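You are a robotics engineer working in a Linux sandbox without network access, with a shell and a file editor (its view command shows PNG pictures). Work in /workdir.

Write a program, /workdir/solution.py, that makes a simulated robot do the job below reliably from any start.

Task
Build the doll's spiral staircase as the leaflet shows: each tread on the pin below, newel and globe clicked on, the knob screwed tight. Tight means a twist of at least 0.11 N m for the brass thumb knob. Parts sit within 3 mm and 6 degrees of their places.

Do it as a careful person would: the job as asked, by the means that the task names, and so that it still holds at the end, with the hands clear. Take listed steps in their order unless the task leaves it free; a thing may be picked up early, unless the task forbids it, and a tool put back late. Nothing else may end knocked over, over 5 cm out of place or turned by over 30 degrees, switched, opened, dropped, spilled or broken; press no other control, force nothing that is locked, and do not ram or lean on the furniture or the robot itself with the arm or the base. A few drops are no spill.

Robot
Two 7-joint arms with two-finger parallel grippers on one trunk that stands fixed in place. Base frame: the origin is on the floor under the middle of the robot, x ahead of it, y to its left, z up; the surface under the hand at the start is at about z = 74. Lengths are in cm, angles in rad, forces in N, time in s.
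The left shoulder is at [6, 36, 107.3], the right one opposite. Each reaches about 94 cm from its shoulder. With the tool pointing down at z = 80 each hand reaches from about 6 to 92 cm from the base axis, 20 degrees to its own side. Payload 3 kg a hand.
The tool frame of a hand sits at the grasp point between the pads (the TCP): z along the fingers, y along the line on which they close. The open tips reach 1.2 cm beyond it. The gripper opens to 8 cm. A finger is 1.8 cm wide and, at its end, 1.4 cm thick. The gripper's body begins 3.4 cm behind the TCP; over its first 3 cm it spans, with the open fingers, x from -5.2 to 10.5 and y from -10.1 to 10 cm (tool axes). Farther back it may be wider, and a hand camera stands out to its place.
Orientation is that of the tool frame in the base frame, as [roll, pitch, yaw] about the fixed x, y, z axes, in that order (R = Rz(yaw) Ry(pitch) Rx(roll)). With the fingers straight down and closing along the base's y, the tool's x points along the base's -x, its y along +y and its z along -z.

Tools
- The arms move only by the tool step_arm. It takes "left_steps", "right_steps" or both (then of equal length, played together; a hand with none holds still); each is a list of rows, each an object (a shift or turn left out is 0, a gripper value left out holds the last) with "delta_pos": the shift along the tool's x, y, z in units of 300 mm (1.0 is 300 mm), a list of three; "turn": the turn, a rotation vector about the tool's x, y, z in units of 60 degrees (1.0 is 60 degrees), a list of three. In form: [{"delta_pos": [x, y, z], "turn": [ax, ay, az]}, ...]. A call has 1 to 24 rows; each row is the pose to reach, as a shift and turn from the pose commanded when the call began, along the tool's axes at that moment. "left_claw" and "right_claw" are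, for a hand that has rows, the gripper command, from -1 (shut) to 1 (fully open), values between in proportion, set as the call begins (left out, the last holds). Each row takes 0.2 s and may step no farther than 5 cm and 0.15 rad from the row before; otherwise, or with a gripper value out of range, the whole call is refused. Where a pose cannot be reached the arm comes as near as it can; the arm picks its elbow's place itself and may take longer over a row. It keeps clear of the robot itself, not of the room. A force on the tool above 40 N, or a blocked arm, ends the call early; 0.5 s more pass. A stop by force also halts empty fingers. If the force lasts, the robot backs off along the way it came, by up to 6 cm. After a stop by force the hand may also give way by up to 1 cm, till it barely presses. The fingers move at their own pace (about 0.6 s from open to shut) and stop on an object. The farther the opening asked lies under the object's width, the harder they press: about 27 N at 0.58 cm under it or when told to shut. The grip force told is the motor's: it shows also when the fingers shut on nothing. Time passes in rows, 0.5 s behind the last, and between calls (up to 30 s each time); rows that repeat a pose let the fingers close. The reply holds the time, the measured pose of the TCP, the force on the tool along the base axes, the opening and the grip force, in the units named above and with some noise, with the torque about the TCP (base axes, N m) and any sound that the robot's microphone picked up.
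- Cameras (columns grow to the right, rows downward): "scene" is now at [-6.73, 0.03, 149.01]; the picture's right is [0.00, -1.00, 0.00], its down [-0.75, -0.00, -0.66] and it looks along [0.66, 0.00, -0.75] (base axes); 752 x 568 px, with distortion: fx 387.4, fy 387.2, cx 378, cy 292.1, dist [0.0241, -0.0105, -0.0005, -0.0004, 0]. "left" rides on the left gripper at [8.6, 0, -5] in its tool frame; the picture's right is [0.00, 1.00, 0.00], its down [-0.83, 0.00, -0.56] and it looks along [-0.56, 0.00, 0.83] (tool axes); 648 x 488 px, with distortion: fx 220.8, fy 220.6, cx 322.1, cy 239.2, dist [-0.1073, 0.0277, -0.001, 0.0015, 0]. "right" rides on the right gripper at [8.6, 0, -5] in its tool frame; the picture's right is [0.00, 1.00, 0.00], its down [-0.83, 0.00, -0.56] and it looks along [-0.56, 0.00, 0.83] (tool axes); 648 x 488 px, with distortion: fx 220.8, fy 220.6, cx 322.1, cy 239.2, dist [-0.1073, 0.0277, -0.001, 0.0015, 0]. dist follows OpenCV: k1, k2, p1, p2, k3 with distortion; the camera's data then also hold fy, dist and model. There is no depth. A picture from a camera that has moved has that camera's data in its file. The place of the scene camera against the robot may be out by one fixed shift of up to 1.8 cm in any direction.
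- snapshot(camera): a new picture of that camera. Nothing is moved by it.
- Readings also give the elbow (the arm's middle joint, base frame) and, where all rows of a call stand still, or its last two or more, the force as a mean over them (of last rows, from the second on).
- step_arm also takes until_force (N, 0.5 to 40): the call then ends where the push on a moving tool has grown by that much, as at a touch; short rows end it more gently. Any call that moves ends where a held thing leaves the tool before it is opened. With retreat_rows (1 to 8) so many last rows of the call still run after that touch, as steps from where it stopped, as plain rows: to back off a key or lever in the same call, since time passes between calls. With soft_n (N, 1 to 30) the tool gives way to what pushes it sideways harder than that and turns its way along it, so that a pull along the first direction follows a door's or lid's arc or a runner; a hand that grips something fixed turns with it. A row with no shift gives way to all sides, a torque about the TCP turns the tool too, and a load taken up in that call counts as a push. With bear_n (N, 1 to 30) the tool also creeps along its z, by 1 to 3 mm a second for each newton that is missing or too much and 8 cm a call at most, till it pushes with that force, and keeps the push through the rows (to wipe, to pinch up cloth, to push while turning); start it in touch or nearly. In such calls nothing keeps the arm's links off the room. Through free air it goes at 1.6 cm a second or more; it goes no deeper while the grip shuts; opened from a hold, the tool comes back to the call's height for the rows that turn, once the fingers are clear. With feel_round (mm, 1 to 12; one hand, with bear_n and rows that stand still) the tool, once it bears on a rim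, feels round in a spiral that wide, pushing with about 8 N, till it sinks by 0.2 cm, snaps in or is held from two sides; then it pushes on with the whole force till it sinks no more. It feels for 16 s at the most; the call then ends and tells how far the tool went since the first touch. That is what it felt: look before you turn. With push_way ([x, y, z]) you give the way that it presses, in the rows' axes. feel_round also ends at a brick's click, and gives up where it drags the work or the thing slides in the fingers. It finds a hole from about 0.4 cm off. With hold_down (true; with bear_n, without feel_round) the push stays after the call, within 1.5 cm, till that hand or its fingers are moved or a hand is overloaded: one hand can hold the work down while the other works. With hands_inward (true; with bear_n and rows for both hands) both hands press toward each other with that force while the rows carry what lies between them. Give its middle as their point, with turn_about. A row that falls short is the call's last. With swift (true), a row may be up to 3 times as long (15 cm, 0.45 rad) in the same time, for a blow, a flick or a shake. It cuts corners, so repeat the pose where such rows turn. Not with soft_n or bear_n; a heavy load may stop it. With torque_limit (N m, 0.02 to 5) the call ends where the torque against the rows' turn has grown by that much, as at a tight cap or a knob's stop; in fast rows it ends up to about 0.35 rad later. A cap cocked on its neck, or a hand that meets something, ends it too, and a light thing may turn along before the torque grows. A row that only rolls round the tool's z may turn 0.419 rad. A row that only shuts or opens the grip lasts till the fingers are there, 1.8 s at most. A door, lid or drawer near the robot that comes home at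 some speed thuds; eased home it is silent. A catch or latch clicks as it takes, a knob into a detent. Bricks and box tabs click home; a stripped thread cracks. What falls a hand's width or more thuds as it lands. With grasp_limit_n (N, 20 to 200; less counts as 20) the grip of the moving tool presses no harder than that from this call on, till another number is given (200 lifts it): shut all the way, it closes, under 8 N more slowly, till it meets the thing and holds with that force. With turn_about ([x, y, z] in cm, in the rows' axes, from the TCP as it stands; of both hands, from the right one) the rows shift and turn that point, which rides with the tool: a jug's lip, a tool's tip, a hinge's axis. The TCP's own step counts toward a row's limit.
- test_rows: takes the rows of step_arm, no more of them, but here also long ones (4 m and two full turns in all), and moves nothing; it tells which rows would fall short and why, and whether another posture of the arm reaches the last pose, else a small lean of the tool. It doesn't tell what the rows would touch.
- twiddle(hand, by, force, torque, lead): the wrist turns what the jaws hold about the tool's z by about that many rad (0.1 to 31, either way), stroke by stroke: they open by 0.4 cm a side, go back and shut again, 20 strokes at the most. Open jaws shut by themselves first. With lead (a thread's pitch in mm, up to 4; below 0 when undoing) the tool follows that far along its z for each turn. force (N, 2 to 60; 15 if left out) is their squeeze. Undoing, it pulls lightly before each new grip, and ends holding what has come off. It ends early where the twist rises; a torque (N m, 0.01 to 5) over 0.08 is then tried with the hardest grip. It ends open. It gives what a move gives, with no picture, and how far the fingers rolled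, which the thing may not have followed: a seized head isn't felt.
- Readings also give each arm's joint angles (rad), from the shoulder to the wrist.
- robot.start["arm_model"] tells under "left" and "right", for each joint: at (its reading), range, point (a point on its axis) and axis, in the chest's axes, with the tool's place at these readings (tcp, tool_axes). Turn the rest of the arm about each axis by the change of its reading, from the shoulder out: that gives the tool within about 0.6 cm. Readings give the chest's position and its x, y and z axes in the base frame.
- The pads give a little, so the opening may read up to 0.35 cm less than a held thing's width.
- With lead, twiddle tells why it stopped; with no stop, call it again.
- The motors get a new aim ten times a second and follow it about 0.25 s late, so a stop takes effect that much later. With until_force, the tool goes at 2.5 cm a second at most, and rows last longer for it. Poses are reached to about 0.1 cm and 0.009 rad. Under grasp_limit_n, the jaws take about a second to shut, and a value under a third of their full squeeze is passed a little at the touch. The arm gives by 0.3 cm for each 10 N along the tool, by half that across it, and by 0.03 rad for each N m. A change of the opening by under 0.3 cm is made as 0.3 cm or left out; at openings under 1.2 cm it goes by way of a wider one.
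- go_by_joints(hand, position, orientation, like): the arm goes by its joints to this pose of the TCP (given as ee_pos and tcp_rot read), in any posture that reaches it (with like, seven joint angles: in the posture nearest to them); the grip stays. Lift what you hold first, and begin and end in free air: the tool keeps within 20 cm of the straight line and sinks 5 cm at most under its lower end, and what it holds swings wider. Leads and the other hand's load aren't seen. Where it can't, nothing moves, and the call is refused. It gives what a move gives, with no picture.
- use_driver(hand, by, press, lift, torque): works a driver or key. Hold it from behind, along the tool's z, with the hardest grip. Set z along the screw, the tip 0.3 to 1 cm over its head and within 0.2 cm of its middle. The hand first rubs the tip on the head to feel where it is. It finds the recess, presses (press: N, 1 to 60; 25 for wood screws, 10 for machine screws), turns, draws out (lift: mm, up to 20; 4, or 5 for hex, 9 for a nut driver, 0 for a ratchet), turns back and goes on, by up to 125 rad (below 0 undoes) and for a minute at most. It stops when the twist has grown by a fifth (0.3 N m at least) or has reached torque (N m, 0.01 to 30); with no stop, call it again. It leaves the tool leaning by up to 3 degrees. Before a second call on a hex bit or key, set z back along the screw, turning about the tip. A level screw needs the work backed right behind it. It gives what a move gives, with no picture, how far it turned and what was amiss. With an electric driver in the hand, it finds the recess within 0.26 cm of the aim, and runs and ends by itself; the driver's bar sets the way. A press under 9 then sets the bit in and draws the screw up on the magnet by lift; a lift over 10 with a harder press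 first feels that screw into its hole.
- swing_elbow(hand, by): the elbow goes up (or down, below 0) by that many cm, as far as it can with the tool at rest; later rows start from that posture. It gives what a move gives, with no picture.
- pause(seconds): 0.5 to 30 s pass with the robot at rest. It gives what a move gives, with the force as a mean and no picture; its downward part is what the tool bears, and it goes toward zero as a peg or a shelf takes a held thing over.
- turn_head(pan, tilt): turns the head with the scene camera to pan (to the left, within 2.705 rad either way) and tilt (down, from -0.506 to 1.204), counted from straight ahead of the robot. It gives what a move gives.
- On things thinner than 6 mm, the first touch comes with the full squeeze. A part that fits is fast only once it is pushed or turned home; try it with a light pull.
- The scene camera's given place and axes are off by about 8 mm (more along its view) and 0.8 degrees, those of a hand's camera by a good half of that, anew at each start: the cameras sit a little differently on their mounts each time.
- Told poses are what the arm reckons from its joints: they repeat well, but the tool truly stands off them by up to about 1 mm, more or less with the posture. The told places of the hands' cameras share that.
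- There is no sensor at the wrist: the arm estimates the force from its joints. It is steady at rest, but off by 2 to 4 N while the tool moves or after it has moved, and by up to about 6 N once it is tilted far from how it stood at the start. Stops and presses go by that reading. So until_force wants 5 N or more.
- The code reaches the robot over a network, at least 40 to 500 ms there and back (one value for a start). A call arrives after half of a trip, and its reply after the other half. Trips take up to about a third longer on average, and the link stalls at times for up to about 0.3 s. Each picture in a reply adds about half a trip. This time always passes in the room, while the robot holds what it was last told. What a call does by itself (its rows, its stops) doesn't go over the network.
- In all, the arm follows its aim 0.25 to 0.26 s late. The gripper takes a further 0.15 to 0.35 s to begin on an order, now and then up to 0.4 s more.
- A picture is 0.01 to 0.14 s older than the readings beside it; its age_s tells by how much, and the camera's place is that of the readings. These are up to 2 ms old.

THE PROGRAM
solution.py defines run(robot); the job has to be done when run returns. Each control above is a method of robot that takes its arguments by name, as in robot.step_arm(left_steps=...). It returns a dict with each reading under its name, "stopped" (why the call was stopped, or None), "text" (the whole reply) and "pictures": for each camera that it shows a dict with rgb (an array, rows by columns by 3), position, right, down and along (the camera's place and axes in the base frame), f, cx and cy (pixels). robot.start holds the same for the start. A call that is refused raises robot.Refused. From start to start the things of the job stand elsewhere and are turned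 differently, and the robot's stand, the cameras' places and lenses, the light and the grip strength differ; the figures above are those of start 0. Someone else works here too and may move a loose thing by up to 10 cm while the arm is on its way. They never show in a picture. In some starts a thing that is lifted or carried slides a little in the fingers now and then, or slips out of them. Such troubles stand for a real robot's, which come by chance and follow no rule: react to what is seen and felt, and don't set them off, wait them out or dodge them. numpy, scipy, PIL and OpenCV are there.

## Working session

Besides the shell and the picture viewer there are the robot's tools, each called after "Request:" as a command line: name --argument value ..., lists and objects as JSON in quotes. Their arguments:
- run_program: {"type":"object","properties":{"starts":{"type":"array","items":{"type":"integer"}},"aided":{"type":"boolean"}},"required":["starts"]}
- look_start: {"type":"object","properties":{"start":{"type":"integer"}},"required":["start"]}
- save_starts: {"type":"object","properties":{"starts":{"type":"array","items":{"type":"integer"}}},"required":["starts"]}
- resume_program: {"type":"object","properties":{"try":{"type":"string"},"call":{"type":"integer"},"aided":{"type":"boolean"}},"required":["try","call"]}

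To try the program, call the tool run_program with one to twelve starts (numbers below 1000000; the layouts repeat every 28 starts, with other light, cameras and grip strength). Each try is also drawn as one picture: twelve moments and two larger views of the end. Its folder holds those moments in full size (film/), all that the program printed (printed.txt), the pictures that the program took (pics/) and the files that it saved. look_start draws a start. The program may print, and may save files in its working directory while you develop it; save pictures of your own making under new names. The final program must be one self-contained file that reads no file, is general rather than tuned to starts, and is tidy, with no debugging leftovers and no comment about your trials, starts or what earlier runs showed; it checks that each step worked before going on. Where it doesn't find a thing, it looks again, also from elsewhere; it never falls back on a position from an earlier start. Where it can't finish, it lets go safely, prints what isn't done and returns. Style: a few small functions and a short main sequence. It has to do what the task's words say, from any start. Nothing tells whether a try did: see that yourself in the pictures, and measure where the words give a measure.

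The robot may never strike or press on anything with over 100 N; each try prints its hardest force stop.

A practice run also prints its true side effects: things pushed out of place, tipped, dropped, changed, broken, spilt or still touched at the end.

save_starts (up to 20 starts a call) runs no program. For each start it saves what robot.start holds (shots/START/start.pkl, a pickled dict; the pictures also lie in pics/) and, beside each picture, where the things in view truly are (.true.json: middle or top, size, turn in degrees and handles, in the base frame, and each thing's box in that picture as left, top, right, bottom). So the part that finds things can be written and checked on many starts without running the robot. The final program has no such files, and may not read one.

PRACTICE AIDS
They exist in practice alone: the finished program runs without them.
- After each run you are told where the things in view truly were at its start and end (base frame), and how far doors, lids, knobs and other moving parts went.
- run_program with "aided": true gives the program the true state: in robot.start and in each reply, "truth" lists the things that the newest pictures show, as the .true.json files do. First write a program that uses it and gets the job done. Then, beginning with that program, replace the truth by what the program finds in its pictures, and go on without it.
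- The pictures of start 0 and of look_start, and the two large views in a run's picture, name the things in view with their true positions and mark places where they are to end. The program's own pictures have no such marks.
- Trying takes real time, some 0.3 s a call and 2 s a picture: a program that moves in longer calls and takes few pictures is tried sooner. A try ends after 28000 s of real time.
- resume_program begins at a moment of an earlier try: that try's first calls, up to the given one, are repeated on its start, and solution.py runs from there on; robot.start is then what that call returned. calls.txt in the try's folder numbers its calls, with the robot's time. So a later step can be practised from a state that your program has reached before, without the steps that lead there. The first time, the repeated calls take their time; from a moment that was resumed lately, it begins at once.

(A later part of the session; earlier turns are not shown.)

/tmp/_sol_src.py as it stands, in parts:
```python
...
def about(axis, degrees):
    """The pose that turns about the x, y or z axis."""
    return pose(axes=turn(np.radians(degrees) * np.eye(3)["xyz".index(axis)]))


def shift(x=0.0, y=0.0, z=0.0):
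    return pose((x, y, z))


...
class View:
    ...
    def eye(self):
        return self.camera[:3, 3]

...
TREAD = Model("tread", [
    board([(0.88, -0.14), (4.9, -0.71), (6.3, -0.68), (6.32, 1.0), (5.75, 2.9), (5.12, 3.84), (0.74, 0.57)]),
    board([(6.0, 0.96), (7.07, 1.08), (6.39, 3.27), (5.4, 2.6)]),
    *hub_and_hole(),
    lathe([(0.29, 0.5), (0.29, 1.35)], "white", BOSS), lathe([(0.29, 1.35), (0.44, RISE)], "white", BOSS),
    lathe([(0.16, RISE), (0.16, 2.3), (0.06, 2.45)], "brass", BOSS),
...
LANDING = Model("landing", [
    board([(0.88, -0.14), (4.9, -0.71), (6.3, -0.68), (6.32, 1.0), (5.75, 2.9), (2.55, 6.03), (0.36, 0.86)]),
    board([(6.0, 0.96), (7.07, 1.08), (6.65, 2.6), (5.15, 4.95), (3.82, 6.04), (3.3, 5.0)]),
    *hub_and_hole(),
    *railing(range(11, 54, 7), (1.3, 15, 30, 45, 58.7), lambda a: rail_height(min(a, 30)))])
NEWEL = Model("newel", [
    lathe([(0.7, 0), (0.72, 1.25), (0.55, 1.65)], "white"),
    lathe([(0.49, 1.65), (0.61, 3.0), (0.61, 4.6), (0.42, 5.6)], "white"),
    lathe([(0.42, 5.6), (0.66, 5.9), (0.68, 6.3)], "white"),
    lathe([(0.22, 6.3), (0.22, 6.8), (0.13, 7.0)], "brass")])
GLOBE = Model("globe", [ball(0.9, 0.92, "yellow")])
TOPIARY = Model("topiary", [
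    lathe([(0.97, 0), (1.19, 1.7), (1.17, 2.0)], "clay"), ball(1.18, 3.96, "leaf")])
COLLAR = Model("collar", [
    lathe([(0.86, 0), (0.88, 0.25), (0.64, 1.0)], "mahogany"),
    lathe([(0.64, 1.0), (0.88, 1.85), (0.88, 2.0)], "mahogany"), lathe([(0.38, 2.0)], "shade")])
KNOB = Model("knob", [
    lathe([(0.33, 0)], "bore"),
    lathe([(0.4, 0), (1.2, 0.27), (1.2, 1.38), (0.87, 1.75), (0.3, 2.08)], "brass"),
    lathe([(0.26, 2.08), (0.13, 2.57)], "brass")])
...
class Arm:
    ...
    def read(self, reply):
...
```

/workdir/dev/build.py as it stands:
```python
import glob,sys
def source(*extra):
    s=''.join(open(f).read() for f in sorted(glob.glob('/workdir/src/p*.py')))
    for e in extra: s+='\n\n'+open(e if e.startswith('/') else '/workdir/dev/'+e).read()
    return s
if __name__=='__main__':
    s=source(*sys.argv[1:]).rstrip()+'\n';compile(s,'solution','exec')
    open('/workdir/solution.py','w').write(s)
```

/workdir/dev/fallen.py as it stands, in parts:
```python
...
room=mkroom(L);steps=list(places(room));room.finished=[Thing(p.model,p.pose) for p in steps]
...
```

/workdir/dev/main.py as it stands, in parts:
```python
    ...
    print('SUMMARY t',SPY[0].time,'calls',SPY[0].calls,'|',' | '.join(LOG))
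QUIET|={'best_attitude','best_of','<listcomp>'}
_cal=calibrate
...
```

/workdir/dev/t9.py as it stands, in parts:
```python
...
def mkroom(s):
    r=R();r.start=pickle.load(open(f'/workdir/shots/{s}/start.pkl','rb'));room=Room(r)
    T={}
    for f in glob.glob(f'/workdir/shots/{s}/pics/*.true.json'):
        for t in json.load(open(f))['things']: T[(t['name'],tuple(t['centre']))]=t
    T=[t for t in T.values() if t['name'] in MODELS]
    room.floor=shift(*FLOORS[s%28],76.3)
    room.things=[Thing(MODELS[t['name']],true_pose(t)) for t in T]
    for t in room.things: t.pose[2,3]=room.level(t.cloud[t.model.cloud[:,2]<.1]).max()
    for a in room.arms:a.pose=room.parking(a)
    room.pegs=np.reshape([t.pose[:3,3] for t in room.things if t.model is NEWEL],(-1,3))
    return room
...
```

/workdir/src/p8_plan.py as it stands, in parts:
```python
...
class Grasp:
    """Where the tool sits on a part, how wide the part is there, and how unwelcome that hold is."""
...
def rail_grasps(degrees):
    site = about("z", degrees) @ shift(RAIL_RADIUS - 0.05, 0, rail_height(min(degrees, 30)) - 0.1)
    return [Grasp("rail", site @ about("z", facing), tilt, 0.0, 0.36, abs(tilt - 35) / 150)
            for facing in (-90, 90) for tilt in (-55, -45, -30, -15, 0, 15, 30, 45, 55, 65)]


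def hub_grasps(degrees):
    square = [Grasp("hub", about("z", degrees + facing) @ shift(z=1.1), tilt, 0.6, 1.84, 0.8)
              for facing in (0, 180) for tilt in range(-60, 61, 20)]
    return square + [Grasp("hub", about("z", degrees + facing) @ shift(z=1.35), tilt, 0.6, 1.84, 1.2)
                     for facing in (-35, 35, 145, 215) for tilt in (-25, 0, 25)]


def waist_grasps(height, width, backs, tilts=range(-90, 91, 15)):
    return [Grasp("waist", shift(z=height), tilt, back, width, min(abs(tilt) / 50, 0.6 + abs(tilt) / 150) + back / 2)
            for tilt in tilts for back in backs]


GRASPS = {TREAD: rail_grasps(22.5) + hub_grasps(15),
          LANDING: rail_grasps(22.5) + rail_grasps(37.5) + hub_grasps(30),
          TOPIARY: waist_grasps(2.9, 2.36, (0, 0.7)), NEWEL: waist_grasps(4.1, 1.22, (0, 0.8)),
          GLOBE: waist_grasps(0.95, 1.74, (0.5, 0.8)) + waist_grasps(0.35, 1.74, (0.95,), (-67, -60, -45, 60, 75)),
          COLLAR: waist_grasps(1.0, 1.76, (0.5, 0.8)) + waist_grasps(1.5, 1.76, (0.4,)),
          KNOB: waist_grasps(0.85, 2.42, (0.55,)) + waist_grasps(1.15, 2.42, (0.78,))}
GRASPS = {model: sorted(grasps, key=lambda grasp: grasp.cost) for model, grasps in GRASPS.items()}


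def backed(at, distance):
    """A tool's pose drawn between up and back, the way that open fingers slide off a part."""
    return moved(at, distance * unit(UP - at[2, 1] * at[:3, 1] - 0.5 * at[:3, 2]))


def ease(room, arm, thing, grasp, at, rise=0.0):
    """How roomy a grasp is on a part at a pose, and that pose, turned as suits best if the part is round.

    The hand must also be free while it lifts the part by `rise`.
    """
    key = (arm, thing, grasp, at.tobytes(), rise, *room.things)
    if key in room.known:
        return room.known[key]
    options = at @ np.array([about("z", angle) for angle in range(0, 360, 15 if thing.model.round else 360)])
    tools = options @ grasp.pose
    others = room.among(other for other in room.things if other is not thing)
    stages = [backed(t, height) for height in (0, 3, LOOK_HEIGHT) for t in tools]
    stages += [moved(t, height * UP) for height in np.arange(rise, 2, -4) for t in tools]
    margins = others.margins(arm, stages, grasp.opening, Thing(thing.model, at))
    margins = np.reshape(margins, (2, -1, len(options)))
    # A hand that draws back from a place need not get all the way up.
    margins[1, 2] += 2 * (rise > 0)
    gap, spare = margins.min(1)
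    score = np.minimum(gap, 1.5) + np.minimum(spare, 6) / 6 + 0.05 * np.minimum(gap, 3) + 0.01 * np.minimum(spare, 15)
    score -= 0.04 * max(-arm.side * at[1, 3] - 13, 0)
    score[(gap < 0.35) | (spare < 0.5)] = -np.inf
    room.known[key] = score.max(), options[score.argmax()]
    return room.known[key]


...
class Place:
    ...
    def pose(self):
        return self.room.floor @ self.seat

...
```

View /workdir/shots/17/pics/000_scene.png

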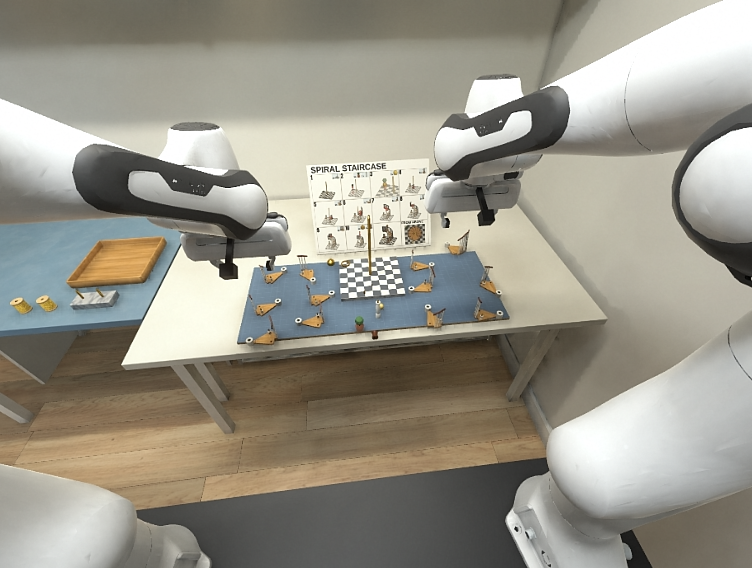

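```bash
cd /workdir && python - <<'E'
s=open('src/p8_plan.py').read()
a=s.index('def hub_grasps');b=s.index('def backed')
s=s[:a]+'''def hub_grasps(degrees):
    square = [Grasp("hub", about("z", degrees + facing) @ shift(z=1.1), tilt, 0.6, 1.84, 0.8)
              for facing in (0, 180) for tilt in range(-60, 61, 20)]
    return square + [Grasp("hub", about("z", degrees + facing) @ shift(z=1.4), tilt, 0.6, 1.84, 1.2 + abs(tilt) / 200)
                     for facing in range(30, 360, 30) if facing != 180 for tilt in (-25, 0, 25, 45)]


def waist_grasps(width, *holds, tilts=range(-90, 91, 15)):
    """Grasps across a turned part; each hold is a height on its axis and how far short of that the tool stays."""
    return [Grasp("waist", shift(z=height), tilt, back, width, min(abs(tilt) / 50, 0.6 + abs(tilt) / 150) + back / 2)
            for tilt in tilts for height, back in holds]


GRASPS = {TREAD: rail_grasps(22.5) + hub_grasps(15),
          LANDING: rail_grasps(22.5) + rail_grasps(37.5) + hub_grasps(30),
          TOPIARY: waist_grasps(2.36, (2.9, 0), (2.9, 0.7)),
          NEWEL: waist_grasps(1.22, (4.1, 0), (4.1, 0.8)),
          GLOBE: waist_grasps(1.74, (0.95, 0.5), (0.95, 0.8)) + waist_grasps(1.74, (0.35, 0.95), tilts=(-67, -60, 75))
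          + [Grasp("ball", shift(z=0.92) @ about("y", 90) @ about("z", angle), 0, 0.8, 1.78, 1.7)
             for angle in range(15, 360, 30)],
          COLLAR: waist_grasps(1.76, (1.0, 0.5), (1.0, 0.8), (1.5, 0.4)),
          KNOB: waist_grasps(2.42, (0.85, 0.55), (1.15, 0.78))
          + [Grasp("waist", shift(z=2.0), tilt, 0.05, 2.42, 1.2) for tilt in (-25, 35, 42)]}
GRASPS = {model: sorted(grasps, key=lambda grasp: grasp.cost) for model, grasps in GRASPS.items()}


'''+s[b:]
s=s.replace("range(0, 360, 15 if thing.model.round else 360)","range(0, 360, 10 if thing.model.round else 360)")
open('src/p8_plan.py','w').write(s)
s=open('dev/t9.py').read()
s=s.replace("    for t in room.things: t.pose[2,3]=","    for t in room.things:\n        if t.model.round: t.pose[:3,:3]=np.eye(3)\n    for t in room.things: t.pose[2,3]=")
open('dev/t9.py','w').write(s)
E
(export OMP_NUM_THREADS=1 EVERY=2; (timeout 300 python dev/fallen.py 2 globe 98;timeout 250 python dev/t9.py 20) > /tmp/ka.txt 2>&1 & (timeout 550 python dev/t9.py 17 2 12) > /tmp/kb.txt 2>&1; wait); cat /tmp/ka.txt /tmp/kb.txt
```

```text
globe 98.0 [50. -2.] gap 2.0 :(tre2.1r30)0.7l90 :0.6l90 :(tre2.1r30)0.7r75 :(tre2.1r30)0.7r75
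globe 98.0 [41. 10.] gap 7.5 :0.7r90 :(glo0.1r0)(tre2.1r30)(tre2.1l30)(tre2.1r15)0.7l75 :0.7r90 :(glo-0.1r0)(tre2.1r30)0.7r90
globe 98.0 [61.  6.] gap 2.5 :NONE :NONE :NONE :NONE
20 [ 75.4 -13. ] top:(tre2.1r30)0.8r45 new:2.7r0  0:2.4r55 1:(tre1.3l0h)2.4r55 2:1.6l55 3:0.9r-45 4:2.4r55 5:2.1r55 6:1.9l65 7:2.3r55 8:2.4l45 9:2.5r15 10:2.2r0 11:2.4r45 col:1.9r0 knob:2.1r0 71
17 [75.4 -8. ] top:(lan1.2r0)(kno0.1l35)0.8l-30 new:2.7l0  0:1.7r45 1:2.4r55 2:2.3r55 3:1.1r45 4:2.1r55 5:1.9r55 6:2.1l65 7:1.8r55 8:2.5l45 9:2.6l30 10:2.0r-15 11:2.5r30 col:1.7r0 knob:(kno1.8l0)1.8r0 52
2 [65.4  2. ] top:(top2.1r15)2.1l0 new:2.7l0  0:2.4r55 1:2.4r55 2:2.4l55 3:2.3l55 4:2.0l55 5:1.8l45 6:2.4l55 7:2.3r65 8:2.5l55 9:2.5l30 10:2.6l30 11:2.6r15 col:2.1l0 knob:2.1l0 29
12 [75.4 -8. ] top:(tre2.1l0)(top0.9r0)(new1.6r0)0.9l60 new:2.7r0  0:1.8r45 1:(tre1.2r0h)2.0r55 2:2.0l55 3:(tre2.1r20h)1.1r45 4:1.3r-45 5:1.2r45 6:2.1l65 7:1.5r55 8:2.1r30 9:2.1l15 10:1.7l30 11:2.6r45 col:1.7r0 knob:1.9r0 106
```

```bash
cd /workdir && sed -i "s/'best_attitude','best_of'/'best_attitude','best_of'/" dev/main.py && python dev/build.py devhooks.py main.py && rm -rf /tmp/src_032 && cp -r src /tmp/src_032 && python -m pyflakes solution.py 2>&1 | head
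```

```text
python3.13: No module named pyflakes
```

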